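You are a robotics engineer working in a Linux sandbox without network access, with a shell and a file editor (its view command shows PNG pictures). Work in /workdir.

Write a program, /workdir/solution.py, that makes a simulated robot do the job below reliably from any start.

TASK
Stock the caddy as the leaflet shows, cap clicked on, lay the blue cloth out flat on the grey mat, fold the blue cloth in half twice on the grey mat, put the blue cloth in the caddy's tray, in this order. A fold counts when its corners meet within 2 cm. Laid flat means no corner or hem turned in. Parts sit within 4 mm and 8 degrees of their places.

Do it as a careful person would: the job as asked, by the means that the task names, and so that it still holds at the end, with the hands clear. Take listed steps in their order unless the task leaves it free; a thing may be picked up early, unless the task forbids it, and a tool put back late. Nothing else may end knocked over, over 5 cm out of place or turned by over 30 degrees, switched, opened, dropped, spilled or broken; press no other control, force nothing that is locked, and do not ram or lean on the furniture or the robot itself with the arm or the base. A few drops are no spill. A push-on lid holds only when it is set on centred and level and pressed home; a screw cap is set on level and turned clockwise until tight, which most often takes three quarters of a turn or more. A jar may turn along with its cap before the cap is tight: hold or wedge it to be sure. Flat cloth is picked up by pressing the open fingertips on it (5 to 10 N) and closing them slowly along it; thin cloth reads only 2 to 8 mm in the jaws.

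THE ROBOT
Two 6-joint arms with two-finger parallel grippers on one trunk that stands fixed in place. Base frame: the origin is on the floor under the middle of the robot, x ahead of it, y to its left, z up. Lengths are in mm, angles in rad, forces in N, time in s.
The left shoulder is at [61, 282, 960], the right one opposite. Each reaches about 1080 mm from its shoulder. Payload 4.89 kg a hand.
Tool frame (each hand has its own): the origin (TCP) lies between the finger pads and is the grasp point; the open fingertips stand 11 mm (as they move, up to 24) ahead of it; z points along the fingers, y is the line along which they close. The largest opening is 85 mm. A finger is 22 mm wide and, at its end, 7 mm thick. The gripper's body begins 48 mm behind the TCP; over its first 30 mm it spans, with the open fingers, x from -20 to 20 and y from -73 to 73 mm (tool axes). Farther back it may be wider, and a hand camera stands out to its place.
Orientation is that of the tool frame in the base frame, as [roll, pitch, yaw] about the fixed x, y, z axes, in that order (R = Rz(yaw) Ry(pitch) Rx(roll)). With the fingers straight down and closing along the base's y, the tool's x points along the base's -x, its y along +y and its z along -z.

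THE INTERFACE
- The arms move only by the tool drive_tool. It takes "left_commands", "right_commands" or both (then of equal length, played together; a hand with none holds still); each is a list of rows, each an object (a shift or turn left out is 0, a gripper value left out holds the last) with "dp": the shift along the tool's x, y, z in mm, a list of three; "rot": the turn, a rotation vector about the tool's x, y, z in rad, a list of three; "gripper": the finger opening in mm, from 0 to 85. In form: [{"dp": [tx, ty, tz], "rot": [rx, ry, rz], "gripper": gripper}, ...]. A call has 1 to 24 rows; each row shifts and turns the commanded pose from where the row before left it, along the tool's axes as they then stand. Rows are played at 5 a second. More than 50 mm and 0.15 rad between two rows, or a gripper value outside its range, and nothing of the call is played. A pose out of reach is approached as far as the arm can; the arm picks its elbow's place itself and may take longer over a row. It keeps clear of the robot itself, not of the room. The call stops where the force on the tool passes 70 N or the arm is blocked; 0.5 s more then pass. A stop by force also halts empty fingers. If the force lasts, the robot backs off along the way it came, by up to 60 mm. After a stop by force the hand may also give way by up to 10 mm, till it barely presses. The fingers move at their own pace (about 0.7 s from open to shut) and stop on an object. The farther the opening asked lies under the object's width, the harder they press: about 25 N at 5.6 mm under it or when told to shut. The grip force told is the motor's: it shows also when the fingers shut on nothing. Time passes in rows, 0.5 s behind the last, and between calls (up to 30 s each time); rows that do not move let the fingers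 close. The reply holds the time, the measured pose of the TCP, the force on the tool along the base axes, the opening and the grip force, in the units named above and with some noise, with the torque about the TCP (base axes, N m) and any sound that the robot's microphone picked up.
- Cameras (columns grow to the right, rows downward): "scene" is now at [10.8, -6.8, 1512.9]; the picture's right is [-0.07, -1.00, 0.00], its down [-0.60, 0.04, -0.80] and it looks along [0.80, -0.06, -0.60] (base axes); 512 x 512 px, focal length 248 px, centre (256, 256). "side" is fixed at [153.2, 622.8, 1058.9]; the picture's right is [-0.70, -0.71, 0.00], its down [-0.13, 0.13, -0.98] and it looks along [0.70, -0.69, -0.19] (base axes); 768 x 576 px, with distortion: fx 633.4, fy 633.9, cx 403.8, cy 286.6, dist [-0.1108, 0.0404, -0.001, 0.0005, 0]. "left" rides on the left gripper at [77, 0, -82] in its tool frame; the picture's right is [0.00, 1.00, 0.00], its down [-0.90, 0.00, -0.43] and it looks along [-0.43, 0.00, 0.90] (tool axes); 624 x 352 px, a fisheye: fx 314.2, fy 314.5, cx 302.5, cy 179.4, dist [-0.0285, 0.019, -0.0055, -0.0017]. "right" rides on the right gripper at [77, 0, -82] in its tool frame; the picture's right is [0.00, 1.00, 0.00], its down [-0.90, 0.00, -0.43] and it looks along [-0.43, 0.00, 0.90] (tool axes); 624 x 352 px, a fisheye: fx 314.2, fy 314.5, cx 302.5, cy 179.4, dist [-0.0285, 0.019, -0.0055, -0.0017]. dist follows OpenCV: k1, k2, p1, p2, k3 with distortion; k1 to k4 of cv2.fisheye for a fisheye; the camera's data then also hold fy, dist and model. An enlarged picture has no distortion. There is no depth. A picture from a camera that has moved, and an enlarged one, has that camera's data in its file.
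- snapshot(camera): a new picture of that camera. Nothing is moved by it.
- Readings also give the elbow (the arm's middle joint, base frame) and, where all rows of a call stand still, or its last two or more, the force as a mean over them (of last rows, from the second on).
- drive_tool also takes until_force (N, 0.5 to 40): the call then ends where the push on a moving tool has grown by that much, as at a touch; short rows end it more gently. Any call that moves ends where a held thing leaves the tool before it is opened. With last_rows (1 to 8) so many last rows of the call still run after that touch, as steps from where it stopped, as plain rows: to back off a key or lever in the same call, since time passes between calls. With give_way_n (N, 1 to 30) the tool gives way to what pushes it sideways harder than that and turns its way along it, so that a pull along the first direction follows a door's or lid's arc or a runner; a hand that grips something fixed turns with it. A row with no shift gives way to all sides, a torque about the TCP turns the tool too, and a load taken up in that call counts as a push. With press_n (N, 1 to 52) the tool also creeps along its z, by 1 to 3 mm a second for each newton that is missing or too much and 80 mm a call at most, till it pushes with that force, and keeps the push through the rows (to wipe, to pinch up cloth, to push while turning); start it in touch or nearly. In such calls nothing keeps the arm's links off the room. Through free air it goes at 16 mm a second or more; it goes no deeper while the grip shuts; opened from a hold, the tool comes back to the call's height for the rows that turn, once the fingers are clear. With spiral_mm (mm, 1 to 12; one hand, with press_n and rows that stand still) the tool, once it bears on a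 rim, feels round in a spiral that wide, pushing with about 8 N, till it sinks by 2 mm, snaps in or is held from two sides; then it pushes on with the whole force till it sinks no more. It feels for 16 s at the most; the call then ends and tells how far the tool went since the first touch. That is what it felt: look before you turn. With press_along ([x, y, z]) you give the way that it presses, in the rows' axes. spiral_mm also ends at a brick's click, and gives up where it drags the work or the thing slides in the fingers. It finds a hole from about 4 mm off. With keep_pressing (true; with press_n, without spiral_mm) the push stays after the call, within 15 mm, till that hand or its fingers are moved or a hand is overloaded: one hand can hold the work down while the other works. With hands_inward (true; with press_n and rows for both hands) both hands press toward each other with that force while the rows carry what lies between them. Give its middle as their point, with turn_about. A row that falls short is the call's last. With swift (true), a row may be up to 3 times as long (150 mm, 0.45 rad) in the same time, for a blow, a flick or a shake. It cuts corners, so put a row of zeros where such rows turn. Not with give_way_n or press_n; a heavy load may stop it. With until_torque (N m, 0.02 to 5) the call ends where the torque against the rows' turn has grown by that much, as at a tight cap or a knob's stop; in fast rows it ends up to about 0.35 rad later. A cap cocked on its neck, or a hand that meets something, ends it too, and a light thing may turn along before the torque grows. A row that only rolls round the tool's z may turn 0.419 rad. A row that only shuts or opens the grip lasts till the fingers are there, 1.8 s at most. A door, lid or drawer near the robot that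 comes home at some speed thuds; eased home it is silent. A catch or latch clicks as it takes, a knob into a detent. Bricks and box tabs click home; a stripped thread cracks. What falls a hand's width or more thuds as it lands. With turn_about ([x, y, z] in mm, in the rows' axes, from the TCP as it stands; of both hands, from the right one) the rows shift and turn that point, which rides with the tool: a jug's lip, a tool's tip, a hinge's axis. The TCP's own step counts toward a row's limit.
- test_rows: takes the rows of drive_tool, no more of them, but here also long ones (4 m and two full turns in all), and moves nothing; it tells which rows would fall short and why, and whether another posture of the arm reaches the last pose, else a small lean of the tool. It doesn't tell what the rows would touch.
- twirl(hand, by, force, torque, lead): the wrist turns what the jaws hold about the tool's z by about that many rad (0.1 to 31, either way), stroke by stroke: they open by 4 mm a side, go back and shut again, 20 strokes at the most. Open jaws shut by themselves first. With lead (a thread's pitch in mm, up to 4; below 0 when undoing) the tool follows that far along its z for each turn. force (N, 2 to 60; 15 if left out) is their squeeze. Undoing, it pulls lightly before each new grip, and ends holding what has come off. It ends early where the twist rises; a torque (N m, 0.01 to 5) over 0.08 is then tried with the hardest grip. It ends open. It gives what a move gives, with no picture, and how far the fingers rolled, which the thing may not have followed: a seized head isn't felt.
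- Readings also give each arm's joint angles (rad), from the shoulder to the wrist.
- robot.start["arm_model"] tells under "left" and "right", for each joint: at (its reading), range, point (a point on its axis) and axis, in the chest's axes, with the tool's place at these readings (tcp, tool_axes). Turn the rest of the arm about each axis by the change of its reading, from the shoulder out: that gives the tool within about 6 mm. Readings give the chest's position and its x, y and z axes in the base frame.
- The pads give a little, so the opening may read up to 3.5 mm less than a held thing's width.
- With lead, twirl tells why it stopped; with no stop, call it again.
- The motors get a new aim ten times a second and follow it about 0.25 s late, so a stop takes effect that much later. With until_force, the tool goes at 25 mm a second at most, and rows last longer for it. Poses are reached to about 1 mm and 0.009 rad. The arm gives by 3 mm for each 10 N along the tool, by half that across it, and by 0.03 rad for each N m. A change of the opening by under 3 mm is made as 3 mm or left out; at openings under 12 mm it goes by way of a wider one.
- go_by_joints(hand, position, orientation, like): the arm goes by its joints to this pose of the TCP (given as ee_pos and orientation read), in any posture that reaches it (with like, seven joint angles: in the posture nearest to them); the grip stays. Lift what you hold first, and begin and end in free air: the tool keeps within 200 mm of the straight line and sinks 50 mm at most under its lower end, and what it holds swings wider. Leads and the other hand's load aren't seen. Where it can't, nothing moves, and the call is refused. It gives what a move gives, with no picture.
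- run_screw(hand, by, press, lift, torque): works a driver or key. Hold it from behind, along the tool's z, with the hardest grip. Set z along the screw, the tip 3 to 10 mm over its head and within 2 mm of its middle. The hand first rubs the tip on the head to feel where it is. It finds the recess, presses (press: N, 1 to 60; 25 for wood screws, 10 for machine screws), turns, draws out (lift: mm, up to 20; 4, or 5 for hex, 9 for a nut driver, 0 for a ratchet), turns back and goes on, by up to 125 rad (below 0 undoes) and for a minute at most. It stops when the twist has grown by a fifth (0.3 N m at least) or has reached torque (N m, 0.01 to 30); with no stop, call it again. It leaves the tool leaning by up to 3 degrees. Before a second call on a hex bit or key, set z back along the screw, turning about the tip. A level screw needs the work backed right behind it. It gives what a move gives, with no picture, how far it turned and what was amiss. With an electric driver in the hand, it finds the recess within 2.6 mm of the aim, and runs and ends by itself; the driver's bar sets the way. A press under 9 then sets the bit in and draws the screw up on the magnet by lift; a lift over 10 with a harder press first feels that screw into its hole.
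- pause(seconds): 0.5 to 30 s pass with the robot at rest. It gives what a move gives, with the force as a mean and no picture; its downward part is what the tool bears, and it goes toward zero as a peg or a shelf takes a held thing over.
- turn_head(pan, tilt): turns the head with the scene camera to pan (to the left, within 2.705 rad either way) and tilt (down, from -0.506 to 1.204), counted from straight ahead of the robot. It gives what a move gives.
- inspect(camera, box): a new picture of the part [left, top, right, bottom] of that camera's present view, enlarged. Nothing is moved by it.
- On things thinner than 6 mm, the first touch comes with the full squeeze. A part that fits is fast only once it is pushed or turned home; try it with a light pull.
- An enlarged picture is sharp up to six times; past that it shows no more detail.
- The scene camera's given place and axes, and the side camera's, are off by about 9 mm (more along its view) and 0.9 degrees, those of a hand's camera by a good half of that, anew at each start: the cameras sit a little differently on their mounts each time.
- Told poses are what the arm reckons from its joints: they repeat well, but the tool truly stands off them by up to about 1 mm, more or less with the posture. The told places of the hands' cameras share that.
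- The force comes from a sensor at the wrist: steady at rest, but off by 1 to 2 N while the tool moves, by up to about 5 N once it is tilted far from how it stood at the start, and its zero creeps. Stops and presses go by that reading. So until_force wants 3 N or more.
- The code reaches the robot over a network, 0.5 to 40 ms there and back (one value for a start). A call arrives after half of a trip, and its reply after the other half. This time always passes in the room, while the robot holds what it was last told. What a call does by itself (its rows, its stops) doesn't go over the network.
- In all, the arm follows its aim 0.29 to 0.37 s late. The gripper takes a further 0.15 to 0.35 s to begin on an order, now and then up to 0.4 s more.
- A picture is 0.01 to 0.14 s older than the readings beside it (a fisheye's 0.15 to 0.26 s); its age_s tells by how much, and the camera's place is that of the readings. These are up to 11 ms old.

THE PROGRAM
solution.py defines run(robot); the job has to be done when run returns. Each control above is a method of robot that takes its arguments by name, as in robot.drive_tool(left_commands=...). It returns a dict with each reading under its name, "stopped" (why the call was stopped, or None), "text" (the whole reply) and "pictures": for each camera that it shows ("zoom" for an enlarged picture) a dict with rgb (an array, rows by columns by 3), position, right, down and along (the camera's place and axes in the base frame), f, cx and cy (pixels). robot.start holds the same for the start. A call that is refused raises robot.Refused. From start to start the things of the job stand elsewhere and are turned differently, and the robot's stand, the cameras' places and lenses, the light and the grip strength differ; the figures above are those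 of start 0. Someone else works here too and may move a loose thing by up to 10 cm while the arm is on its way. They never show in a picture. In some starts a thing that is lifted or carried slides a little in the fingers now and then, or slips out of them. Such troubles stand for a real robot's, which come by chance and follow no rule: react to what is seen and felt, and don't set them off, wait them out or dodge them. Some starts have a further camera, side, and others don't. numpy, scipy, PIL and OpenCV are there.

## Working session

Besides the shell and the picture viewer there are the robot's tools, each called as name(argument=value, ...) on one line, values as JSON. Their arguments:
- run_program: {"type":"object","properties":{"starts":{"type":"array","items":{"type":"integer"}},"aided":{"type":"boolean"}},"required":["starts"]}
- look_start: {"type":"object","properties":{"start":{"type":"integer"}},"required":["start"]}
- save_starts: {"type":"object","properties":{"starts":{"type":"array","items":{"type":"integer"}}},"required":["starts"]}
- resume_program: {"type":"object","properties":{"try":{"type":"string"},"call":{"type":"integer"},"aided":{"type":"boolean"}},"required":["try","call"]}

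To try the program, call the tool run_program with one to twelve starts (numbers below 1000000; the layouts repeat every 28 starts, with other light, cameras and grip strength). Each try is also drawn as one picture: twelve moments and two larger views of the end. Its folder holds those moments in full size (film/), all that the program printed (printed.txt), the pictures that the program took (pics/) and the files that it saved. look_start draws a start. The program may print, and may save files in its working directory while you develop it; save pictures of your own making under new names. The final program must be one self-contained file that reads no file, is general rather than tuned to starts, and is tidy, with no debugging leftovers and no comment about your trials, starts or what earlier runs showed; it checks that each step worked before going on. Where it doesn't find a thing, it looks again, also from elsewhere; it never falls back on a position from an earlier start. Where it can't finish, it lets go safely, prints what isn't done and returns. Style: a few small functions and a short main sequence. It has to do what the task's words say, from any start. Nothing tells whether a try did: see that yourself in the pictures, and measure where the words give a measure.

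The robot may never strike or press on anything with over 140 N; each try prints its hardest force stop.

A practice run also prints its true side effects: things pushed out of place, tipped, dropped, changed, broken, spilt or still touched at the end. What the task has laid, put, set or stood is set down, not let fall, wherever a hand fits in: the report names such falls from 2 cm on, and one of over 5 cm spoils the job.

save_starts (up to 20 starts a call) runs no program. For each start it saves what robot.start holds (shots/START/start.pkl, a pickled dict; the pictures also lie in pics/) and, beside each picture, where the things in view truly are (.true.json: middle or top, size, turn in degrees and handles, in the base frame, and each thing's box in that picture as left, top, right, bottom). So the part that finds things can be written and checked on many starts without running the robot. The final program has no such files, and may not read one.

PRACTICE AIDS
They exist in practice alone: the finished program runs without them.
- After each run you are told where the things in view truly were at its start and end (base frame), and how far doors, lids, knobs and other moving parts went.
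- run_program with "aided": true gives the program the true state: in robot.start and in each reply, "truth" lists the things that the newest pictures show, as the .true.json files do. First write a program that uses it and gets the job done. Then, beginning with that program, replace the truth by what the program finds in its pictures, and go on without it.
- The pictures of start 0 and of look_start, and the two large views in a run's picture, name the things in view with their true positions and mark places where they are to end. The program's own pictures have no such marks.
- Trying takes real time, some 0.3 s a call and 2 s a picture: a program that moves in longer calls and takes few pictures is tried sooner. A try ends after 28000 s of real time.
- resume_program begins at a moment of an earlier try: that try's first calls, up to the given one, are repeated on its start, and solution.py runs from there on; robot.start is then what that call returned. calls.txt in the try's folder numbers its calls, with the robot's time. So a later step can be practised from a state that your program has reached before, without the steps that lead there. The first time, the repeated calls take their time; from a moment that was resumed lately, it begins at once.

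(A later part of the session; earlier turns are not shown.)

```bash
cd /workdir; cat src/90_main.py; cat dev/final.sh; cat dev/build.sh; ls; ls runs 2>/dev/null | tail -30
```

```text
# ---------------------------------------------------------------- the job

def stow_cloth(rig, room):
    """Lays the cloth flat, folds it twice and puts it in the tray; begins anew where a step comes out badly."""
    for _ in range(4):
        lay_flat(rig, room)
        if fold(rig, room, 1) and fold(rig, room, 2) and put_in_tray(rig, room):
            return
    raise Trouble("the cloth doesn't stay neatly folded")


def check_caddy(rig, room):
    """Looks once more at each part in its place; the cap stands for the cleaner under it."""
    for part in LEAFLET_ORDER[1:]:
        if not is_home(rig, room, part):
            raise Trouble("the " + part.name + " is not seen in its place")


def withdraw(rig):
    """Sets down whatever the hands still hold, and takes them clear."""
    for hand in HANDS:
        if rig.squeeze(hand) > 5 and rig.width(hand) > 1:
            rig.move(hand, raised(rig.pose(hand), -350), step=5, until_force=5)
            rig.grip([hand], min(85, rig.width(hand) + 20))
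    rest(rig, *HANDS)


def run(robot):
    rig = Rig(Spy(robot))
    steps = [("stocking the caddy", stock_caddy),
             ("laying out, folding and stowing the cloth", stow_cloth),
             ("the last check of the parts", check_caddy)]
    try:
        room = get_bearings(rig)
        while steps:
            steps[0][1](rig, room)
            steps.pop(0)
    except (Trouble, robot.Refused) as trouble:
        print(f"Stopped: {trouble}. Not done:", "; ".join(name for name, _ in steps))
    withdraw(rig)
#!/bin/bash
cd /workdir
python3 - <<'PY'
import glob,re,ast
parts=[]
for f in sorted(glob.glob('src/*.py')):
    s=open(f).read()
    s=''.join(l for l in s.splitlines(True) if not l.lstrip().startswith('trace('))
    parts.append(s.strip('\n'))
s='\n\n\n'.join(parts).replace('Spy(robot)','robot')+'\n'
assert 'trace' not in s and 'Spy' not in s
t=ast.parse(s)
open('solution.py','w').write(s)
# unused names
import collections
names=collections.Counter(n.id for n in ast.walk(t) if isinstance(n,ast.Name) and isinstance(n.ctx,ast.Load))
attrs=collections.Counter(n.attr for n in ast.walk(t) if isinstance(n,ast.Attribute) and isinstance(n.ctx,ast.Load))
for n in ast.walk(t):
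    if isinstance(n,(ast.FunctionDef,ast.ClassDef)) and not names[n.name] and not attrs[n.name] and n.name not in('run','__init__'): print('unused def',n.name)
    if isinstance(n,ast.FunctionDef):
        st={m.id for m in ast.walk(n) if isinstance(m,ast.Name) and isinstance(m.ctx,ast.Store)}|{a.arg for a in n.args.args}
        ld={m.id for m in ast.walk(n) if isinstance(m,ast.Name) and isinstance(m.ctx,ast.Load)}
        if st-ld-{'_','self'}: print('unused in',n.name,st-ld-{'_','self'})
for n in t.body:
    if isinstance(n,ast.Assign):
        for m in ast.walk(n.targets[0]):
            if isinstance(m,ast.Name) and not names[m.id]: print('unused const',m.id)
print(len(s.splitlines()),'lines; longest',max(map(len,s.splitlines())))
PY
python3 -c "import solution" && rm -rf __pycache__
#!/bin/bash
# usage: build.sh main.py
cd /workdir; : > solution.py
for f in src/*.py dev/spy.py "$@"; do cat $f >> solution.py; printf "\n\n" >> solution.py; done
python3 -c "import ast;ast.parse(open('solution.py').read())"; wc -l solution.py
dev
pics
runs
shots
solution.py
src
start0
view
089_start408
089_start409
089_start410
089_start411
090_start409
091_start407
092_start1008
092_start1009
092_start1010
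092_start1011
092_start1012
092_start1013
092_start1014
092_start1015
092_start1016
092_start1017
092_start1018
092_start1019
093_start1014
093_start1020
093_start1021
093_start1022
093_start1023
093_start1024
093_start1025
093_start1026
093_start1027
093_start1028
093_start1029
093_start1035
```

```bash
cd /workdir; cat src/70_seecloth.py src/75_cloth.py src/77_edge.py
```

```text
# ---------------------------------------------------------------- seeing the cloth

CLOTH_SIDE = 295.0
Corner = namedtuple("Corner", "p inward angle index")


def cloth_outline(view, centre, reach):
    """The cloth's outline on the table, counterclockwise, as points 2 mm apart; None if it doesn't show."""
    points = grid(centre + UP * 2, reach, 1.0)
    mask = ~opened(~largest(opened(painted("blue", view.sample(points)) > 0.5, 3)), 7)
    if mask.sum() < 400:
        return None
    ring = max(cv2.findContours(mask.astype(np.uint8), cv2.RETR_EXTERNAL, cv2.CHAIN_APPROX_NONE)[0], key=len)[:, 0]
    ring = ndimage.gaussian_filter1d(points[ring[:, 1], ring[:, 0]], 1.5, axis=0, mode="wrap") - UP * 2
    ring = ring[::1 if area_of(ring) > 0 else -1]
    run = np.r_[0, np.cumsum(np.linalg.norm(np.diff(ring, axis=0), axis=1))]
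    return np.column_stack([np.interp(np.arange(0, run[-1], 2.0), run, values) for values in ring.T])


def cloth_along(view, centre, direction, half):
    """How much of a strip through a point is cloth, for each mm along a direction."""
    points = centre + UP * 2 + grid(0 * UP, half, 1.0) @ turn(UP * angle_of(direction)).T
    return np.mean(painted("blue", view.sample(points)) > 0.5, 1)


def area_of(outline):
    return np.cross(outline, np.roll(outline, -1, 0))[:, 2].sum() / 2


def corners_of(outline, widest=2.2, arm=14):
    """The places where an outline turns sharply outward."""
    before, after = (unit(np.roll(outline, k, 0) - outline + 1e-9) for k in (arm, -arm))
    angles = np.arctan2(np.cross(after, before)[:, 2], np.sum(after * before, 1)) % (2 * np.pi)
    sharp = (angles == ndimage.minimum_filter1d(angles, 2 * arm + 1, mode="wrap")) & (angles < widest)
    return [Corner(outline[i], unit(before[i] + after[i]), angles[i], i) for i in np.flatnonzero(sharp)]


def see_cloth(rig, room, hands=HANDS):
    """The cloth's whole outline, seen from the head with the free hands out of the way."""
    def look_at(centre):
        rest(rig, *hands)
        outline = cloth_outline(rig.look("scene", at=grid(centre, 270, 270)), centre, 270)
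        if outline is not None:
            room.cloth = at_height((outline.min(0) + outline.max(0)) / 2, room.level)
        return outline if outline is not None and abs(outline - centre).max() < 262 else None

    for _ in range(2):
        outline = look_at(room.cloth)
        if outline is not None:
            return outline
    for view, patch, reach in sightings(rig, room, room.cloth):
        outline = cloth_outline(view, patch, reach)
        if outline is not None:
            look_at(outline.mean(0))
            outline = look_at(room.cloth)
        if outline is not None:
            return outline
    raise Trouble("the cloth is not found")


def free_hems(outline, corner):
    """The whole hems that an outline shows next to a point, the likeliest first; each is a corner for either hand."""
    hems = []
    corners = corners_of(outline, 2.45) if corner is not None else []
    for a in corners:
        for b in corners:
            length, off = np.linalg.norm(b.p - a.p), min(np.linalg.norm(c.p - corner) for c in (a, b))
            if 0.75 < length / CLOTH_SIDE < 1.08 and off < 45:
                between_them = np.roll(outline, -a.index, 0)[:(b.index - a.index) % len(outline)]
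                bulge = np.cross(between_them - a.p, unit(b.p - a.p))[:, 2]
                fault = max(bulge.max(), -0.5 * bulge.min()) + 0.3 * abs(length - CLOTH_SIDE) + \
                    25 * (abs(a.angle - np.pi / 2) + abs(b.angle - np.pi / 2))
                trace("hem", a.p[:2], b.p[:2], length, a.angle, b.angle, bulge.min(), bulge.max(), fault)
                hems.append((fault, {"right": a, "left": b}))
    return [hem for fault, hem in sorted(hems, key=lambda hem: hem[0]) if fault < 75]


def quad_of(outline, direction):
    """The four-sided figure that fits an outline: its corners, and for each how far the outline strays from it there.
    They come as far left, near left, near right and far right, looking in a direction, or to the right of it along a strip."""
    box = cv2.boxPoints(cv2.minAreaRect(outline[:, :2].astype(np.float32)))
    quad = np.array([at_height(p, outline[0, 2]) for p in box])
    quad = quad[::1 if area_of(quad) > 0 else -1]
    quad = np.roll(quad, -np.argmax(unit(quad - np.roll(quad, -1, 0)) @ heading(direction)), 0)
    quad = np.roll(quad, int(sides_of(quad)[0] < 0.65 * sides_of(quad)[1]), 0)
    for _ in range(2):
        hems = unit(np.roll(quad, -1, 0) - quad)
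        depth = np.cross(hems[:, None], outline - quad[:, None])[..., 2]
        nearest = np.argmin(depth, 0)
        lines = [cv2.fitLine(outline[nearest == k, :2].astype(np.float32), cv2.DIST_L1, 0, 0.01, 0.01)[:, 0]
                 if np.sum(nearest == k) > 9 else np.r_[hems[k, :2], quad[k, :2]] for k in range(4)]
        for k, (a, b) in enumerate(zip(np.roll(lines, 1, 0), lines)):
            quad[k, :2] = a[2:] + a[:2] * np.linalg.lstsq(np.c_[a[:2], -b[:2]], b[2:] - a[2:], rcond=None)[0][0]
    distances = np.linalg.norm(outline - quad[:, None], axis=-1)
    strays = [max(distances[k].min(), abs(depth.min(0))[np.argmin(distances, 0) == k].max(initial=0)) for k in range(4)]
    return quad, np.array(strays)


def sides_of(quad):
    return np.linalg.norm(np.roll(quad, -1, 0) - quad, axis=1)


def axes_of(quad):
    """The directions ahead and to the left in a four-sided figure."""
    ahead = unit(quad[0] - quad[1] + quad[3] - quad[2])
    return ahead, np.cross(UP, ahead)


def past_edge(room, p):
    """How far a point lies in from the table's edge."""
    return (p - room.edge.centre) @ heading(room.edge.angle)


def deviation(rig, room, layers):
    """How far, seen from above, the cloth is at each corner from the rectangle that so many layers make; and those corners."""
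    rest(rig, "left")
    rig.move("right", *rig.over("right", camera_over("right", room.cloth, 530 - 35 * layers, [0.0]), room.level + 250), grip=85)
    rig.drive({"right": [{}]})
    outline = cloth_outline(rig.look("right", at=grid(room.cloth, 200, 200)), room.cloth, 200)
    if outline is None:
        return np.full(4, np.inf), None
    quad, strays = quad_of(outline, room.edge.angle)
    trace("gaps", layers, area_of(outline) * layers / CLOTH_SIDE ** 2, sides_of(quad), strays)
    sides = [CLOTH_SIDE / (2 if layers == 4 else 1), CLOTH_SIDE / min(layers, 2)] * 2
    return np.maximum(0.7 * abs(sides_of(quad) - sides), strays), quad


def on_mat(room, points):
    return abs((points - room.mat.centre) @ turn(UP * room.mat.angle))[:, :2].max() < MAT_SIDE / 2 - 3
# ---------------------------------------------------------------- handling the cloth

# A pinch is a point for the fingertips, a yaw and a sway (the level direction and angle by which the fingers
# are swung). The cloth's ridge between the jaws runs along heading(yaw).
Pinch = namedtuple("Pinch", "p yaw sway", defaults=[0 * UP])
OUTWARD = {hand: -SIDE[hand] * np.pi / 2 for hand in HANDS}     # yaws of hands side by side, with their cameras apart


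def tips_at(pinch, opening=0, lean=0.0, sway=0 * UP):
    R = turn(np.cross(pinch.sway + sway, UP)) @ facing_down(pinch.yaw, lean)
    return Pose(pinch.p + UP * (abs(R[2, :2]) @ [11, opening / 2 + 7]) - tip_ahead(opening) * R[:, 2], R)


def pinch_pose(room, hand, pinch, opening=30):
    """The hand's pose with its fingertips on the table at a pinch; None if that is out of reach or hemmed in."""
    for lean in sorted(np.linspace(-0.4, 0.4, 9), key=abs):
        pose = tips_at(pinch._replace(p=at_height(pinch.p, room.level_at(pinch.p))), opening, lean)
        if slack(hand, raised(pose, 70)) > 3:
            free = past_edge(room, pinch.p) > 16 and clearance(pose, opening, room.balls() + room.walls) > 3
            return pose if free and abs(pinch.yaw) < 2.65 else None
    return None


def carrying_pose(hand, pinch):
    """The hand's pose with its fingertips at a pinch in the air, leaning outward as far as the reach needs."""
    outward = unit(at_height(pinch.p - [60, 420 * SIDE[hand], 0], 0))
    poses = [tips_at(pinch, sway=lean * outward) for lean in np.arange(0, 1.0, 0.05)]
    return next((pose for pose in poses if slack(hand, pose) > 8), poses[-1])


def tip_of(rig, hand):
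    pose = rig.pose(hand)
    return pose.p + tip_ahead(0) * pose.R[:, 2]


def span_of(rig):
    return np.linalg.norm((tip_of(rig, "left") - tip_of(rig, "right"))[:2])


def turned(rig, pinches, middle, swing=0.0, sway=1.0):
    """Pinches as far apart as the hands now are, round a new middle, turned by an angle and with part of their sway."""
    R, half = turn(UP * swing), at_height(tip_of(rig, "left") - tip_of(rig, "right"), 0) / 2
    return {hand: Pinch(middle + SIDE[hand] * R @ half, pinch.yaw + swing, sway * R @ pinch.sway) for hand, pinch in pinches.items()}


def shift_row(rig, hand, shift, **more):
    return {"dp": (rig.pose(hand).R.T @ shift).tolist(), **more}


def lift(rig, hands, height, step=20):
    """Takes hands straight up, as far as they reach."""
    poses = {hand: raised(rig.pose(hand), height) for hand in hands}
    for hand, pose in poses.items():
        if slack(hand, pose) < 8:
            poses[hand] = carrying_pose(hand, Pinch(tip_of(rig, hand) + UP * height, yaw_of(pose.R)))
    return rig.follow(poses, step=step)


def hover(rig, room, pinches):
    """Brings the hands over their pinches; returns what each hand's camera sees round its pinch, or None."""
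    poses = {hand: pinch_pose(room, hand, pinch) for hand, pinch in pinches.items()}
    if None in poses.values():
        return None
    ways = {hand: rig.over(hand, raised(pose, 70), room.level + HOVER) for hand, pose in poses.items()}
    if not rig.follow(*({hand: way[min(k, len(way) - 1)] for hand, way in ways.items()} for k in range(3)), grip=70, step=48):
        return None
    rig.drive({hand: [{}] for hand in pinches})
    return {hand: rig.look(hand, at=grid(pinch.p, 55, 55)) for hand, pinch in pinches.items()}


def touch_down(rig, room, pinches, opening, force):
    """Sets the fingertips on the cloth at pinches; tells whether they got there."""
    poses = {hand: pinch_pose(room, hand, pinch, opening) for hand, pinch in pinches.items()}
    return (None not in poses.values()
            and rig.follow({hand: raised(pose, 45) for hand, pose in poses.items()}, grip=opening, exact=True)
            and rig.follow({hand: raised(pose, 6) for hand, pose in poses.items()}, step=12)
            and rig.drive({hand: [{}] * 9 for hand in poses}, press_n=force))


def holds_cloth(rig, *hands):
    return all(1.0 < rig.width(hand) < 16 for hand in hands) and "left the tool" not in str(rig.reading["stopped"])


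def pinch_up(rig, room, pinches):
    """Presses the open fingertips on the cloth and closes them slowly, a second time where a hand has missed;
    tells whether both hands hold it."""
    hands = list(pinches)
    for opening in (30, 36):
        if not touch_down(rig, room, {hand: pinches[hand] for hand in hands}, opening, 7):
            return False
        rig.drive({hand: [{"gripper": float(g)} for g in (*range(opening - 6, 4, -6), 0, 0)] for hand in hands}, press_n=7)
        rig.drive({hand: [{}] * 6 for hand in hands}, press_n=2)
        trace("pinch", {hand: (rig.width(hand), rig.squeeze(hand)) for hand in hands})
        firm = 0.93 * max(map(rig.squeeze, HANDS))
        hands = [hand for hand in hands if not holds_cloth(rig, hand) or rig.width(hand) < 1.8 and rig.squeeze(hand) < firm]
        if not hands:
            return True
    return holds_cloth(rig, *pinches)


def sweep(rig, *stops, step=20, **options):
    """Moves the pinching hands through stops, each a pinch for each hand; tells whether they still hold the cloth."""
    there = rig.follow(*({hand: carrying_pose(hand, pinch) for hand, pinch in stop.items()} for stop in stops),
                       step=step, **options)
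    return there and holds_cloth(rig, *stops[0])


def laying_way(room, end, travel, length, brush=None, landing=((1, 18), (14, 4))):
    """The way of a held edge that wipes the hanging hem back, lays the cloth down and drags it on till over an end.
    The hem is wiped over the table's edge, or else brushed along the top for a given way. The edge comes down
    backward, so that the flap outside the jaws is brushed outward."""
    if brush is None:
        back = next(back for back in range(0, 900, 4) if within(room.table, end - travel * back) < -40)
        wipe = (back, length + 15), (back, length - 35)
    else:
        wipe = (length + brush, length + 10), (length, length - 16)
    return [at_height(end - travel * back, room.level + height) for back, height in (*wipe, (30, 36), (0, 26), *landing)]


def lift_off(rig, room, hands):
    lift(rig, hands, 45, step=15)
    lift(rig, hands, max(5, room.level + HOVER - min(rig.pose(hand).p[2] for hand in hands)), step=30)


def release(rig, room, hands, drag=0 * UP):
    """Opens the hands pressed on the cloth, which smooths out their pinches, drags it taut and takes them up."""
    rig.drive({hand: [{}] * 7 for hand in hands}, press_n=5)
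    rig.drive({hand: [shift_row(rig, hand, drag / 9, gripper=opening) for opening in (10, 14, 18, 22, 26, 30, 34, 34, 34)] + [{}] * 2
               for hand in hands}, press_n=5)
    lift_off(rig, room, hands)


def give_up(rig, room, hands):
    """Lets down on the mat whatever of the cloth the hands still hold."""
    holders = [hand for hand in hands if 1.0 < rig.width(hand) < 16]
    trace("pinch", "give up", holders)
    if holders and max(tip_of(rig, hand)[2] for hand in holders) > room.level + 60:
        rest(rig, *(hand for hand in hands if hand not in holders))
        room.cloth = placed(room.mat, (-30, 30, 0))
        way = laying_way(room, room.cloth - [0, 110, 0], -heading(np.pi / 2), 300, 0)
        offsets = {hand: at_height(tip_of(rig, hand) - np.mean([tip_of(rig, h) for h in holders], 0), 0) for hand in holders}
        sweep(rig, *({hand: Pinch(p + offsets[hand], yaw_of(rig.pose(hand).R), 0.4 * heading(OUTWARD[hand])) for hand in holders}
                     for p in way))
    if holders:
        release(rig, room, holders)
    lift_off(rig, room, [hand for hand in hands if rig.pose(hand).p[2] < room.level + HOVER - 10] or hands)
# ---------------------------------------------------------------- gripping the cloth at the table's edge

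OVERHANG = 21.0                                 # of a side that is to be gripped, past the table's edge
INSET = 18.0                                    # of the fingers from a hem's ends
TILT = 1.25                                     # of the fingers from the vertical


def slide(rig, room, pinches, opening, start, end, swing):
    """Presses the fingertips on the cloth and slides it, so that a point goes from a start to an end, turning it."""
    views = hover(rig, room, pinches)
    there = views and all(cloth_along(views[hand], pinch.p, heading(pinch.yaw), 12).min() > 0.9 for hand, pinch in pinches.items())
    if there and touch_down(rig, room, pinches, opening, 4):
        poses = {hand: rig.pose(hand) for hand in pinches}
        turns = [(t, turn(UP * swing * t)) for t in np.linspace(0, 1, 4 + int(6 * abs(swing)))[1:]]
        rig.follow(*({hand: Pose(start + t * (end - start) + R @ (pose.p - start), R @ pose.R) for hand, pose in poses.items()}
                     for t, R in turns), step=16, press_n=4)
        room.cloth = end + turn(UP * swing) @ (room.cloth - start)
    lift_off(rig, room, list(pinches))


def slide_to_edge(rig, room, quad, layers):
    """Slides the cloth till its near side hangs a little over the table's edge. A single layer can only be pulled."""
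    ahead, left = axes_of(quad)
    near, far, angle = quad[1:3].mean(0), quad[::3].mean(0), angle_of(ahead)
    if layers == 1:
        angle = angle_of(quad[1] - quad[2]) - np.pi / 2
        depths = np.where(past_edge(room, quad[1:3]) < -OVERHANG - 6, 200, 46)
        pinches = {hand: Pinch(corner + depth * ahead - 35 * SIDE[hand] * left, OUTWARD[hand] + angle)
                   for hand, corner, depth in zip(HANDS, quad[1:3], depths)}
    elif layers == 2:
        depth = max(46, 20 - past_edge(room, near))
        pinches = {"left": Pinch(near + depth * ahead, angle, 0.25 * ahead), "right": Pinch(far - 40 * ahead, angle + 2.37)}
    else:
        near, pinches = near - 4 * ahead, {"right": Pinch(near + 70 * ahead, angle)}
    end = placed(room.mat, (0, 15 if layers < 4 else -50, 0))
    end = end - heading(room.edge.angle) * (past_edge(room, end) + OVERHANG)
    slide(rig, room, pinches, 85 * (layers == 4), near, end, wrap(room.edge.angle - angle))


def hem_poses(tips, ahead, tilt, lean, opening=0):
    """The hands' poses with their jaws across the cloth's edge, the fingers swung ahead by a tilt and inward by a lean.
    The rear fingertips stand as far ahead with any opening."""
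    axes = {hand: tipped(facing_down(OUTWARD[hand] + angle_of(ahead), lean), tilt, ahead) for hand in tips}
    return {hand: Pose(tips[hand] + opening / 2 * np.cos(tilt) * ahead - tip_ahead(opening) * R[:, 2], R) for hand, R in axes.items()}


def work_jaws(rig, tips, ahead, tilt, lean, openings):
    """Takes the jaws through openings while the rear fingertips keep their places."""
    poses = [hem_poses(tips, ahead, tilt, lean, opening) for opening in openings]
    rig.drive({hand: [{**row_between(a[hand], b[hand]), "gripper": float(opening)}
                      for a, b, opening in zip(poses, poses[1:], openings[1:])] + [{}] * 4 for hand in tips})


def grip_hem(rig, tips, ahead, lean, layers):
    """Takes the overhanging layers by their faces, with one finger of each hand under them; tells whether all hold."""
    at = hem_poses(tips, ahead, TILT, lean, 68)
    before = {hand: Pose(pose.p - 28 * ahead, pose.R) for hand, pose in at.items()}
    above = {hand: raised(pose, 140) for hand, pose in before.items()}
    if rig.follow(above, before, grip=68, exact=True) and rig.follow(at, step=12, exact=True):
        work_jaws(rig, tips, ahead, TILT, lean, (68, 56, 44, 32, 20, 8, 0))
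        trace("pinch", {hand: (rig.width(hand), rig.squeeze(hand)) for hand in tips})
        if all(0.5 + 0.55 * layers < rig.width(hand) < 2.4 + layers for hand in tips):
            return True
        work_jaws(rig, tips, ahead, TILT, lean, (0, 20, 44, 68))
    rig.follow(before, above)
    return False


def take_at_edge(rig, room, layers, lean=0.0):
    """Slides the cloth over the table's edge and grips it there: next to its corners, or a packet in the middle.
    Returns the cloth's corners and the fingertips' places, or None."""
    for least, most in [(12, 30), (12, 33)] + [(10, 42)] * (2 + layers):
        outline = see_cloth(rig, room)
        quad, strays = quad_of(outline, room.edge.angle)
        overhang = -past_edge(room, quad[1:3] if layers < 4 else quad[1:3].mean(0))
        trace("pinch overhang", past_edge(room, quad), sides_of(quad))
        if not 0.76 < layers * area_of(outline) / CLOTH_SIDE ** 2 < 1.3:
            break
        if overhang.min() < least or overhang.max() > most or not on_mat(room, quad[::3]):
            slide_to_edge(rig, room, quad, layers)
            continue
        ahead, left = axes_of(quad)
        insets = INSET + 1.4 * np.maximum(strays - 16, 0) * (layers == 1)
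        points = {"left": quad[1] - insets[1] * left, "right": quad[2] + insets[2] * left}
        points = points if layers < 4 else {"right": quad[1:3].mean(0)}
        tips = {hand: p - (past_edge(room, p) + 4.5) * ahead + 3 * UP for hand, p in points.items()}
        if grip_hem(rig, tips, ahead, lean, layers):
            return quad, tips
    return None


def peeled(tips, ahead, height):
    """The way on which a gripped side is lifted till the cloth hangs from it."""
    return [({hand: tip + height * (0.5 * (1 - np.cos(t * np.pi / 2)) * ahead + t * UP) for hand, tip in tips.items()}, ahead, TILT * (1 - t))
            for t in np.linspace(0, 1, 7)[1:]]


def lay_hem(rig, room, way, lean=0.0):
    """Carries a gripped side along a way (of fingertips' places, headings and tilts) and lets it fall flat at its end;
    tells whether it was held that far."""
    hands = list(way[0][0])
    if not (rig.follow(*(hem_poses(*stop, lean) for stop in way), step=14) and holds_cloth(rig, *hands)):
        give_up(rig, room, hands)
        return False
    work_jaws(rig, *way[-1], lean, (0, 12, 24, 36, 48)[:3 + len(hands)])
    lift_off(rig, room, hands)
    return True
```

```bash
cd /workdir; cat src/78_flat.py; cat dev/fold2.py; cat dev/gaps.py; cat dev/sum.py
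```

```text
# ---------------------------------------------------------------- laying the cloth flat

def shift_of(view, corner):
    """How far a corner of the cloth lies from where it was seen, by a close view; None if it is no longer there."""
    outline = cloth_outline(view, corner.p, 60)
    if outline is None:
        return None
    near = outline[np.linalg.norm(outline - corner.p, axis=1) < 25]
    depth = (near - corner.p) @ corner.inward
    trace("corner", corner.p[:2], len(near) and near[np.argmin(depth)] - corner.p)
    if not len(near) or depth.min() < -20:
        return None
    return near[depth < depth.min() + 1].mean(0) - corner.p


def pinch_corners(rig, room, corners, pinches):
    """Pinches the cloth with both hands, if a close look shows that the corners next to them have not moved."""
    views = hover(rig, room, pinches)
    shifts = {hand: views and shift_of(views[hand], corner) for hand, corner in corners.items()}
    if any(shift is None for shift in shifts.values()):
        return False
    return pinch_up(rig, room, {hand: pinch._replace(p=pinch.p + np.clip(shifts.get(hand, 0), -4, 4)) for hand, pinch in pinches.items()})


def hem_grips(outline, reach=130):
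    """The outline's tips, the likeliest true corner first, each with two points just inside the edge that runs
    from it: one next to it and one further on."""
    hull, middle = cv2.convexHull(outline[:, :2].astype(np.float32)), outline.mean(0)
    grips = []
    for tip in corners_of(outline, 2.6):
        for way in (1, -1):
            ring = np.roll(outline, -tip.index, 0)[::way]
            far = np.argmax(np.linalg.norm(ring - tip.p, axis=1) > reach)
            if 8 < far < len(ring) - 9:
                points = [ring[k] + 12 * np.cross(UP, way * unit(ring[k + 8] - ring[k - 8])) for k in (11, far)]
                fault = 40 * tip.angle - np.linalg.norm(tip.p - middle) + np.mean([within(hull, p) for p in ring[:far + 8]])
                grips.append((fault, tip, *points, way))
    return [grip[1:] for grip in sorted(grips, key=lambda grip: grip[0])]


def stretch(rig, most):
    """Draws the hands apart till the cloth is taut between them."""
    way = unit(tip_of(rig, "left") - tip_of(rig, "right")) * (most - span_of(rig)) / 2
    rig.follow({hand: Pose(rig.pose(hand).p + SIDE[hand] * way, rig.pose(hand).R) for hand in HANDS}, step=1.8, until_force=3)
    trace("stretch", span_of(rig), most)
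    rig.drive({hand: [shift_row(rig, hand, -1.5 * SIDE[hand] * unit(way))] for hand in HANDS})


def draw_out(rig, pinches, swing, stops, sway):
    """Lifts the pinched cloth, turns it by an angle, stretches it and lays it down along stops, the hands
    keeping a part of their sway; tells whether they still hold it."""
    if not lift(rig, HANDS, 170):
        return False
    start, end = at_height(tip_of(rig, "left") + tip_of(rig, "right"), 2 * stops[0][2]) / 2, stops[0]
    way = [turned(rig, pinches, start + t * (end - start) + 25 * UP, t * swing, 1 + t * (sway - 1)) for t in (0.25, 0.5, 0.75, 1)]
    if not sweep(rig, *way):
        return False
    stretch(rig, CLOTH_SIDE - 28)
    return sweep(rig, *(turned(rig, way[-1], p) for p in stops))


def bring_back(rig, room, outline):
    """Picks the cloth up with whichever hand gets at it, and lets it down on the mat."""
    middle = outline.mean(0)
    for p in [middle, *(middle + 0.7 * (outline[::20] - middle))]:
        for hand in HANDS if p[1] > 0 else HANDS[::-1]:
            pinches = {hand: Pinch(p, 0.0)}
            if within(outline[:, :2].astype(np.float32), p) > 12 and pinch_pose(room, hand, pinches[hand]):
                if hover(rig, room, pinches) and pinch_up(rig, room, pinches):
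                    lift(rig, [hand], CLOTH_SIDE)
                return give_up(rig, room, [hand])


def open_out(rig, room, outline):
    """Lifts the cloth by a corner and by one of its hems, so that the other hem hangs free, and lays it down with
    that hem to one side. Returns where the corner was laid, or None."""
    for tip, corner, edge, way in hem_grips(outline):
        left, right = sorted((corner, edge), key=lambda p: -p[1])
        hand, angle = "left" if corner is left else "right", angle_of(left - right) - np.pi / 2
        yaws = {h: np.clip(OUTWARD[h] + angle, -2.6, 2.6) for h in HANDS}
        pinches = {h: Pinch(p, yaws[h], 0.4 * heading(yaws[h])) for h, p in zip(HANDS, (left, right))}
        if all(pinch_pose(room, *item) for item in pinches.items()) and \
                all(np.linalg.norm(tip.p - p) > 45 for p in room.tried):
            break
    else:
        room.tried = []
        return bring_back(rig, room, outline)
    room.tried.append(tip.p)
    if pinch_corners(rig, room, {hand: tip}, pinches):
        final, away = room.mat.angle - SIDE[hand] * 0.12, way * SIDE[hand] < 0
        travel = heading(final) * (1 if away else -1)
        room.cloth = placed(room.mat, (-45, 38, 0))
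        stops = laying_way(room, room.cloth + 115 * travel, travel, CLOTH_SIDE - 20, None if away else 50)
        if draw_out(rig, pinches, final - angle, stops, 1):
            room.tried, laid = [], at_height(tip_of(rig, hand), room.level)
            release(rig, room, HANDS, 26 * travel)
            return laid + 26 * travel + turn(UP * (final - angle)) @ (tip.p - corner)
    return give_up(rig, room, HANDS)


def corner_pinches(hem):
    """Pinches next to a hem's corners, their ridges along it; where one hand stands behind the other, both lean ahead."""
    along = unit(hem["left"].p - hem["right"].p)
    yaws = {hand: OUTWARD[hand] + wrap(angle_of(along) - np.pi / 2) for hand in HANDS}
    return {hand: Pinch(corner.p - 18 * SIDE[hand] * along + 24 * np.cross(UP, along),
                        yaws[hand] if abs(yaws[hand]) < 2.3 else wrap(yaws[hand] + np.pi), 0.5 * along[0] * along)
            for hand, corner in hem.items()}


def spread(rig, room, hem):
    """Lifts the cloth by the corners of a hem and draws it over the table's edge onto the mat, that hem leading."""
    pinches = corner_pinches(hem)
    if pinch_corners(rig, room, hem, pinches):
        travel, swing = heading(room.mat.angle), wrap(room.mat.angle + np.pi / 2 - angle_of(hem["left"].p - hem["right"].p))
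        room.cloth = placed(room.mat, (-36, 26, 0))
        if draw_out(rig, pinches, swing, laying_way(room, room.cloth + travel * (CLOTH_SIDE / 2 - 48), travel, CLOTH_SIDE - 40), 0):
            return release(rig, room, HANDS, 38 * travel)
    give_up(rig, room, HANDS)


def lay_over(rig, room):
    """Takes the open cloth by its near hem and draws it over the table's edge onto the mat, the other side up."""
    taken = take_at_edge(rig, room, 1)
    if taken is None:
        return False
    tips, ahead, room.cloth = taken[1], heading(room.edge.angle), placed(room.mat, (-36, 26, 0))
    middle = (tips["left"] + tips["right"]) / 2
    way = laying_way(room, room.cloth + (CLOTH_SIDE / 2 - 22) * ahead, ahead, CLOTH_SIDE - 20, landing=[(0, 5)])
    way = [({hand: p + tip - middle for hand, tip in tips.items()}, ahead, 0.12) for p in way]
    return lay_hem(rig, room, peeled(tips, ahead, CLOTH_SIDE) + way)


def brush_corners(rig, room, quad, depths):
    """Brushes dog-ears of given depths outward, with the fingertips just over the cloth."""
    for k in np.flatnonzero(depths):
        hand, outward, reach = HANDS[k // 2], unit(quad[k] - quad.mean(0)), max(48, 2 * depths[k] + 20)
        pinches = {hand: Pinch(quad[k] - reach * outward, OUTWARD[hand])}
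        rest(rig, HANDS[1 - k // 2])
        if pinch_pose(room, hand, Pinch(quad[k] - 12 * outward, OUTWARD[hand]), 0) and hover(rig, room, pinches):
            if touch_down(rig, room, pinches, 0, 3):
                rig.drive({hand: [shift_row(rig, hand, 3.5 * UP), {}, {}]})
                rig.drive({hand: [shift_row(rig, hand, 3.4 * outward)] * int(3 + reach / 3.4)})
            lift_off(rig, room, [hand])


def lies_flat(rig, room, allowed):
    """Tells whether the cloth lies square on the mat, once its dog-ears have been brushed out."""
    errors, quad = deviation(rig, room, 1)
    if 6.5 < errors.max() < 40:
        brush_corners(rig, room, quad, errors * (errors > 6.5))
        errors, quad = deviation(rig, room, 1)
    return errors.max() < allowed and on_mat(room, quad)


def open_hems(outline, quad, strays):
    """The hems of a cloth that lies open, the one with the neatest corners first; of equal ones, a side hem."""
    corners = []
    for p in quad:
        inward = unit(quad.mean(0) - p)
        depth = (outline - p) @ inward
        corners.append(Corner(outline[depth < depth.min() + 1].mean(0), inward, np.pi / 2, np.argmin(depth)))
    faults = np.maximum(strays, 5) + np.roll(np.maximum(strays, 5), -1) + 3 * unit(np.roll(quad, -1, 0) - quad)[:, 1]
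    return [{"right": corners[k], "left": corners[(k + 1) % 4]} for k in np.argsort(faults)]


def within_reach(room, hem):
    return (unit(hem["left"].p - hem["right"].p)[1] > -0.35
            and all(pinch_pose(room, *item) for item in corner_pinches(hem).items()))


def lay_flat(rig, room):
    """Works on the cloth till it lies open and square on the mat, with no corner or hem turned in.
    Where a move changes nothing, or spreading it doesn't straighten its near hem, another move is tried."""
    laid, last, stuck, spreads, share, allowed = None, 0, 0, 0, 0, 7
    for _ in range(30):
        outline = see_cloth(rig, room)
        quad, strays = quad_of(outline, room.edge.angle)
        trace("state", area_of(outline) / CLOTH_SIDE ** 2, sides_of(quad), strays)
        before, share = share, area_of(outline) / CLOTH_SIDE ** 2
        stuck, last = (stuck + 1) * int(abs(quad - last).max() < 6), quad
        if laid is not None and abs(share - before) < 0.04:
            room.tried.append(laid)
        near_hem_is_fit = sides_of(quad)[1] > 0.93 * CLOTH_SIDE and strays[1:3].max() < (40 if spreads else 16)
        if share > 0.8 and near_hem_is_fit and (spreads or not stuck):
            brush_corners(rig, room, quad, strays * (strays >= 16) * [0, 1, 1, 0])
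            if lay_over(rig, room):
                if lies_flat(rig, room, allowed):
                    return
                last, allowed = 0, min(allowed + 0.7, 11)
            spreads = 0
            continue
        hems = open_hems(outline, quad, strays) if share > 0.8 else free_hems(outline, laid)
        hems = [hem for hem in hems if within_reach(room, hem) and spreads < 4][max(stuck - 1, 0):]
        spreads = (spreads + 1) * (share > 0.8 and bool(hems))
        laid = spread(rig, room, hems[0]) if hems else open_out(rig, room, outline)
    raise Trouble("the cloth doesn't lie flat")
"""per fold: measured and true geometry before the grip, at the arc's end and after release"""
import sys,glob,re,os,numpy as np
np.set_printoptions(precision=0,suppress=True,linewidth=220)
want=int(sys.argv[1]); rows=[]
for d in sorted(sum((glob.glob(f'/workdir/runs/{r}_*') for r in sys.argv[2:]),[])):
    if not os.path.exists(d+'/log.txt'): continue
    T=None; seq=[]; prev=None
    for l in open(d+'/log.txt'):
        if l.startswith('      T blue'): T=eval(l[l.index('[['):]); seq.append(T)
        elif l.startswith('## pinch overhang') and T:
            a=[np.array([float(x) for x in s.split()]) for s in re.findall(r'\[([^\]]*)\]',l)]; seq=[T]; m=a
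        elif l.startswith('## gaps') and T:
            n=int(l.split()[2]); g=[np.array([float(x) for x in s.split()]) for s in re.findall(r'\[([^\]]*)\]',l)]
            if n==want and prev==want//2 and len(seq)>4:
                c0=np.array(seq[0][1]); near=np.argsort(c0[:,0])[:2]; far=np.argsort(c0[:,0])[2:]
                k=int(np.argmax([np.array(t[1])[near,2].mean() for t in seq])); arc=np.array(seq[k+1][1]); end=np.array(seq[-1][1])
                off=end[near].mean(0)-end[far].mean(0)
                row=(-m[0][1],-m[0][2],610-c0[near,0].mean(),m[0][0],m[0][3],c0[far,0].mean()-610,pg[0][0],pg[0][2],arc[near,0].mean()-arc[far,0].mean(),arc[near,2].mean()-740,end[far,0].mean()-arc[far,0].mean(),off[0],off[1])
                rows.append(row)
                print(os.path.basename(d).replace('_start',':').ljust(9),'oh %3.0f %3.0f true %3.0f | far %3.0f %3.0f true %3.0f | above %3.0f %3.0f | arc dx %3.0f z %3.0f | drag %3.0f | off %3.0f %3.0f'%row,'top',seq[0][3],'sides',g[0])
            prev=n; pg=g
np.save('/tmp/rows.npy',rows)
"""python3 dev/gaps.py RUN... : offsets of the true corners after each fold (layer order by where they were when flat)"""
import sys,glob,re,os,numpy as np
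f=lambda v:'('+','.join(f'{x:3.0f}' for x in v)+')'
for d in sorted(sum((glob.glob(f'/workdir/runs/{r}_*') for r in sys.argv[1:]),[])):
    T=None; out=''; order=None; oh=''
    for l in open(d+'/log.txt'):
        if l.startswith('      T blue'): T=eval(l[l.index('[['):])
        elif l.startswith('## pinch overhang'):
            a=[float(x) for x in re.findall(r'\[([^\]]*)\]',l)[0].split()]; oh=f'oh{-a[1]:.0f},{-a[2]:.0f}'
        elif l.startswith('## gaps') and T:
            n=int(l.split()[2]); c=np.array(T[1])
            if n==1:
                m=c.mean(0); order=[int(np.argmax((c-m)[:,:2]@v)) for v in ((1,1),(-1,1),(-1,-1),(1,-1))]; out=''
            elif order:
                FL,NL,NR,FR=c[order]
                out+=f' | {oh} L{f(NL-FL)} R{f(NR-FR)}' if n==2 else f' | {oh} nr{f(NR-FR)} nl{f(NL-FR)} fl{f(FL-FR)}'
    print(os.path.basename(d).replace('_start',':'),out)
"""python3 dev/sum.py RUN : per start, the checks from above beside the truth"""
import sys,glob,re,os,itertools,numpy as np
for d in sorted(glob.glob(f'/workdir/runs/{sys.argv[1]}_*')):
    T=None; out=[]; states=0; slips=0; tilt={}
    for l in open(d+'/log.txt'):
        if l.startswith('      T blue'): T=eval(l[l.index('[['):])
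        elif l.startswith('      T ') and 'caddy' not in l and 'mat' not in l:
            t=eval(l[l.index('[['):]); tilt[l.split()[1]]=t[1] if len(t)>1 else None
        elif 'left the tool' in l: slips+=1
        elif l.startswith('## state'): states+=1
        elif l.startswith('## gaps'):
            n=int(l.split()[2]); a=[np.array([float(x) for x in s.split()]) for s in re.findall(r'\[([^\]]*)\]',l)]
            want=np.array([295/(2 if n==4 else 1),295/min(n,2)]*2); dev=max(.7*abs(a[0]-want).max(),a[1].max()); s=f'{n}:{dev:.0f}'
            if T:
                c=np.array(T[1]); g=sorted(np.linalg.norm(p-q) for p,q in itertools.combinations(c,2))
                s+=f'/{T[2]}' if n==1 else f'/{g[1] if n==2 else g[-1]:.0f}'
            out.append(s)
    print(os.path.basename(d)[9:],'rounds',states,'slips',slips,*out,'tilt',[v for k,v in tilt.items() if k!='leaflet'])
```

```bash
cd /workdir; python3 dev/fold2.py 2 093 089; echo; python3 dev/fold2.py 4 093 089; echo; python3 dev/gaps.py 093 089
```

```text
089:106   oh  25  26 true  17 | far 279 276 true 274 | above 297 294 | arc dx -20 z  24 | drag   7 | off  -0   2 top 751.0 sides [297. 154. 301. 150.]
089:115   oh  24  24 true  18 | far 279 275 true 277 | above 297 292 | arc dx -20 z  22 | drag   1 | off   1  -2 top 747.0 sides [294. 148. 301. 151.]
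089:120   oh  23  24 true  18 | far 282 275 true 276 | above 297 295 | arc dx -18 z  23 | drag  -1 | off   5   3 top 746.0 sides [298. 144. 302. 148.]
089:266   oh  25  25 true  16 | far 277 276 true 276 | above 297 293 | arc dx -22 z  24 | drag   0 | off   0  -3 top 746.0 sides [296. 149. 301. 152.]
089:400   oh  24  23 true  16 | far 278 277 true 277 | above 294 295 | arc dx -18 z  24 | drag   2 | off   5  -0 top 746.0 sides [298. 144. 306. 150.]
089:406   oh  30  22 true  16 | far 274 277 true 276 | above 296 294 | arc dx -24 z  24 | drag   0 | off  -2  -2 top 745.0 sides [293. 147. 302. 151.]
089:407   oh  25  25 true  18 | far 279 275 true 276 | above 296 293 | arc dx -23 z  24 | drag   0 | off   0  -4 top 746.0 sides [294. 149. 301. 150.]
089:408   oh  26  24 true  18 | far 276 275 true 276 | above 294 294 | arc dx -24 z  24 | drag   1 | off   0  -4 top 746.0 sides [297. 150. 302. 150.]
089:411   oh  27  34 true  17 | far 272 262 true 266 | above 294 291 | arc dx -28 z  22 | drag   0 | off  -2   0 top 746.0 sides [293. 148. 301. 146.]
089:411   oh  24  24 true  16 | far 279 279 true 276 | above 296 296 | arc dx -20 z  22 | drag   3 | off   0   0 top 749.0 sides [300. 139. 302. 149.]
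093:1014  oh  25  24 true  17 | far 275 275 true 276 | above 294 295 | arc dx -23 z  24 | drag   2 | off  -2  -3 top 750.0 sides [294. 151. 302. 149.]
093:1020  oh  27  22 true  14 | far 277 276 true 276 | above 297 295 | arc dx -23 z  16 | drag   2 | off  -5  -2 top 745.0 sides [295. 150. 302. 152.]
093:1021  oh  27  24 true  16 | far 275 275 true 275 | above 293 294 | arc dx -21 z  24 | drag   4 | off  -0  -4 top 745.0 sides [295. 151. 302. 150.]
093:1022  oh  26  23 true  15 | far 276 276 true 276 | above 293 295 | arc dx -24 z  22 | drag   2 | off  -1  -2 top 745.0 sides [294. 150. 302. 149.]
093:1023  oh  26  26 true  19 | far 278 273 true 274 | above 293 293 | arc dx -23 z  25 | drag   2 | off   0  -2 top 746.0 sides [295. 150. 302. 150.]
093:1024  oh  26  25 true  14 | far 277 276 true 274 | above 293 295 | arc dx -23 z  16 | drag   1 | off  -4  -1 top 745.0 sides [294. 149. 302. 149.]
093:1025  oh  25  21 true  17 | far 276 278 true 277 | above 295 295 | arc dx -23 z  22 | drag   0 | off   0  -2 top 746.0 sides [296. 149. 300. 150.]
093:1026  oh  24  24 true  18 | far 278 276 true 276 | above 296 294 | arc dx -22 z  24 | drag   4 | off   2  -2 top 746.0 sides [294. 149. 301. 150.]
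093:1027  oh  24  25 true  19 | far 278 275 true 276 | above 296 293 | arc dx -20 z  24 | drag   2 | off   2  -4 top 746.0 sides [295. 150. 301. 151.]
093:1028  oh  25  25 true  14 | far 278 274 true 276 | above 297 293 | arc dx -24 z  16 | drag   2 | off  -5   0 top 745.0 sides [295. 149. 301. 151.]
093:1029  oh  25  23 true  16 | far 278 276 true 277 | above 296 294 | arc dx -23 z  22 | drag   2 | off   0  -4 top 745.0 sides [296. 149. 301. 151.]
093:1035  oh  22  26 true  16 | far 279 280 true 274 | above 296 296 | arc dx -12 z  25 | drag   2 | off  10  -0 top 751.0 sides [295. 152. 303. 145.]
093:1035  oh  24  23 true  14 | far 277 282 true 272 | above 294 297 | arc dx -14 z  22 | drag   4 | off   8   2 top 752.0 sides [298. 149. 300. 149.]

089:106   oh  18  26 true  15 | far 280 283 true 276 | above 297 301 | arc dx -18 z  25 | drag   1 | off   7  -1 top 751.0 sides [148. 152. 153. 151.]
089:115   oh  19  23 true  14 | far 280 286 true 277 | above 294 301 | arc dx -18 z  25 | drag   2 | off   6   1 top 748.0 sides [146. 153. 153. 151.]
089:120   oh  24  21 true  18 | far 279 285 true 276 | above 298 302 | arc dx -16 z  26 | drag   2 | off   6   1 top 756.0 sides [150. 151. 153. 153.]
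089:266   oh  19  24 true  14 | far 281 285 true 278 | above 296 301 | arc dx -18 z  25 | drag  -4 | off   6  -2 top 750.0 sides [148. 152. 153. 151.]
089:400   oh  19  17 true  15 | far 279 290 true 278 | above 298 306 | arc dx -16 z  24 | drag   1 | off   6   0 top 756.0 sides [150. 153. 155. 152.]
089:406   oh  25  27 true  16 | far 275 282 true 273 | above 293 302 | arc dx -24 z  26 | drag  -0 | off  -2  -0 top 750.0 sides [146. 153. 152. 150.]
089:407   oh  20  25 true  15 | far 278 285 true 275 | above 294 301 | arc dx -18 z  26 | drag  -2 | off   4   2 top 748.0 sides [147. 152. 152. 151.]
089:408   oh  24  30 true  16 | far 280 280 true 276 | above 297 302 | arc dx -22 z  26 | drag   4 | off   2   0 top 747.0 sides [145. 152. 153. 152.]
089:411   oh  22  26 true  16 | far 276 283 true 274 | above 293 301 | arc dx -24 z  26 | drag  -0 | off   2  -1 top 753.0 sides [145. 152. 153. 152.]
089:411   oh  17  19 true  12 | far 284 282 true 275 | above 300 302 | arc dx -12 z  24 | drag   0 | off  10  -2 top 764.0 sides [150. 152. 155. 151.]
093:1014  oh  22  24 true  18 | far 276 285 true 274 | above 294 302 | arc dx -21 z  28 | drag   4 | off   2   2 top 750.0 sides [145. 151. 152. 152.]
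093:1020  oh  22  26 true  16 | far 279 282 true 275 | above 295 302 | arc dx -18 z  26 | drag   3 | off   3   1 top 754.0 sides [149. 152. 153. 153.]
093:1021  oh  22  22 true  14 | far 280 285 true 278 | above 295 302 | arc dx -19 z  26 | drag   1 | off   6   0 top 749.0 sides [148. 153. 154. 150.]
093:1022  oh  23  27 true  16 | far 278 284 true 276 | above 294 302 | arc dx -22 z  26 | drag   0 | off   2  -1 top 749.0 sides [144. 153. 155. 151.]
093:1023  oh  21  25 true  16 | far 279 286 true 275 | above 295 302 | arc dx -20 z  26 | drag   2 | off   2   4 top 748.0 sides [146. 151. 154. 153.]
093:1024  oh  23  28 true  16 | far 277 283 true 272 | above 294 302 | arc dx -22 z  25 | drag   2 | off   0   0 top 754.0 sides [146. 152. 153. 152.]
093:1025  oh  19  23 true  16 | far 278 285 true 276 | above 296 300 | arc dx -20 z  25 | drag   2 | off   2   5 top 749.0 sides [150. 151. 150. 153.]
093:1026  oh  19  26 true  15 | far 278 284 true 278 | above 294 301 | arc dx -22 z  25 | drag  -1 | off   4   1 top 750.0 sides [144. 153. 153. 150.]
093:1027  oh  20  30 true  12 | far 283 281 true 278 | above 295 301 | arc dx -20 z  26 | drag  -2 | off   6   3 top 749.0 sides [147. 154. 154. 152.]
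093:1028  oh  23  29 true  17 | far 277 281 true 273 | above 295 301 | arc dx -22 z  26 | drag   2 | off   0   0 top 754.0 sides [146. 152. 154. 151.]
093:1029  oh  24  26 true  18 | far 278 284 true 274 | above 296 301 | arc dx -22 z  26 | drag  -1 | off   2   2 top 748.0 sides [145. 152. 154. 151.]
093:1035  oh  17  24 true  12 | far 282 288 true 276 | above 295 303 | arc dx -10 z  26 | drag  10 | off  16   0 top 754.0 sides [156. 149. 146. 155.]
093:1035  oh  13  17 true  14 | far 287 289 true 276 | above 298 300 | arc dx  -0 z  24 | drag   1 | off  22   2 top 759.0 sides [160. 156. 157. 144.]

089:106  | oh25,26 L(  2,  4,  3) R( -3,  1,  3) | oh18,26 nr( -2, -3,  2) nl( 10, -2,  1) fl(  2, -3,  5) | oh16,19 nr( -5,  2, -3) nl( -4,  6, -4) fl( -4, -3, -7)
089:115  | oh24,24 L( -3, -2,  2) R(  5, -2,  2) | oh19,23 nr(  1,  4,  2) nl(  8,  0,  4) fl(  5,  6,  5) | oh13,26 nr(  1,  4, -4) nl( -4,  5, -8) fl(  3, -2, -8)
089:120  | oh23,24 L(  7,  2,  5) R(  3,  4,  5) | oh24,21 nr( -3,  1,  2) nl(  7,  4,  4) fl(  3, -1,  7) | oh19,22 nr( -4,  2, -1) nl( -3,  5, -3) fl( -4, -5, -4)
089:266  | oh25,25 L( -2, -3,  2) R(  2, -3,  8) | oh19,24 nr(  3,  3,  4) nl(  7, -2,  7) fl(  8,  0,  9) | oh13,26 nr(  4,  3,-10) nl(  0,  3,-10) fl(  4, -4,-10)
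089:400  | oh24,23 L(  6, -2,  8) R(  4,  1,  4) | oh19,17 nr( -2,  3,  1) nl(  6,  5,  0) fl(  3, -1,  7) | oh20,19 nr(  0,  1, -2) nl(  0,  4, -3) fl( -4, -4, -5)
089:404 
089:406  | oh30,22 L( -6, -3,  5) R(  2,  0,  5) | oh25,27 nr(  1,  3,  2) nl( -1, -2,  4) fl( -1,  4,  9) | oh12,22 nr(  1,  2, -5) nl( -3, -4, -7) fl(  6, -8,-10)
089:407  | oh25,25 L( -3, -4,  4) R(  3, -4,  2) | oh20,25 nr(  4,  3,  1) nl(  7,  1,  3) fl(  6,  5,  7) | oh13,24 nr(  3,  2, -3) nl( -2,  2, -5) fl(  4, -2, -8)
089:408  | oh26,24 L( -3, -3,  6) R(  3, -5,  3) | oh24,30 nr(  4,  4,  2) nl(  5, -1,  3) fl(  2,  5,  7) | oh14,28 nr(  0,  4, -4) nl( -4,  1, -6) fl( 10, -9, -9)
089:409 
089:410 
089:411  | oh24,24 L(  1,  0, 10) R( -1,  0,  7) | oh17,19 nr(  0,  1,  2) nl( 15,  1,  2) fl(  5, -4, 15)
093:1014  | oh25,24 L( -5, -2, 10) R(  2, -4,  4) | oh22,24 nr(  4,  1,  1) nl(  4,  1,  4) fl(  4,  5,  5) | oh12,25 nr( -2,  5, -5) nl( -4,  1, -7) fl( 10,-10, -9)
093:1020  | oh27,22 L( -5, -3,  7) R( -5,  0, 13) | oh22,26 nr(  0,  2,  8) nl(  4,  0,  9) fl(  2,  4, 12) | oh15,28 nr(  0,  4,-10) nl( -4,  2,-10) fl(  4, -6,-10)
093:1021  | oh27,24 L( -1, -5,  2) R(  0, -3,  4) | oh22,22 nr(  3,  1,  1) nl(  6,  0,  5) fl(  8,  1,  7) | oh14,23 nr( -1,  5, -7) nl( -3,  5,-10) fl(  3, -2,-11)
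093:1022  | oh26,23 L( -2, -4,  4) R(  0, -1,  6) | oh23,27 nr(  0,  1,  3) nl(  3, -2,  4) fl(  2,  1,  6) | oh12,28 nr( -1,  2, -6) nl( -6,  0, -8) fl(  1, -6, -9)
093:1023  | oh26,26 L( -3, -2,  3) R(  3, -3,  2) | oh21,25 nr(  3,  3,  2) nl(  5,  4,  4) fl(  3,  8,  7) | oh15,27 nr(  0,  6, -3) nl(  1,  3, -7) fl(  6, -3, -8)
093:1024  | oh26,25 L( -3, -3,  4) R( -6,  1, 13) | oh23,28 nr(  1,  1,  8) nl(  2, -1,  9) fl(  0,  2, 10) | oh15,30 nr(  1,  4,-10) nl( -3,  1,-10) fl(  3, -8,-10)
093:1025  | oh25,21 L( -4,  0,  4) R(  4, -3,  5) | oh19,23 nr(  3,  3,  5) nl(  5,  4,  7) fl(  2,  9,  8) | oh14,23 nr(  3,  3, -6) nl( -1,  1, -9) fl( 11,-12, -9)
093:1026  | oh24,24 L(  0, -2,  4) R(  4, -1,  1) | oh19,26 nr(  2,  3,  1) nl(  5,  2,  5) fl(  4,  3,  7) | oh13,24 nr(  0,  4,  0) nl( -1,  1, -7) fl(  3, -4, -8)
093:1027  | oh24,25 L(  1, -6,  1) R(  4, -1,  6) | oh20,30 nr(  2,  4,  2) nl(  6,  4,  5) fl(  7,  6,  7) | oh12,24 nr(  1,  5, -4) nl(  0,  4, -8) fl(  5, -1, -8)
093:1028  | oh25,25 L( -3,  0,  5) R( -7,  0, 13) | oh23,29 nr(  1,  0, 10) nl(  2, -2, 10) fl(  0,  3, 11) | oh13,30 nr(  0,  5,-11) nl( -4,  1,-11) fl(  2, -7,-11)
093:1029  | oh25,23 L( -3, -4,  9) R(  4, -3,  3) | oh24,26 nr(  3,  4,  2) nl(  4,  2,  3) fl(  4,  5,  8) | oh11,28 nr(  1,  3, -3) nl(  1, -1, -5) fl( 13,-11, -9)
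093:1035  | oh24,23 L(  5,  2,  0) R( 11,  1,  7) | oh13,17 nr(  0, 12, -1) nl( 26, 11,  5) fl( 17,  4,  3) | oh22,12 nr(  8,  1, -1) nl(  5, 21, -8) fl(  4,  9, -5)
```

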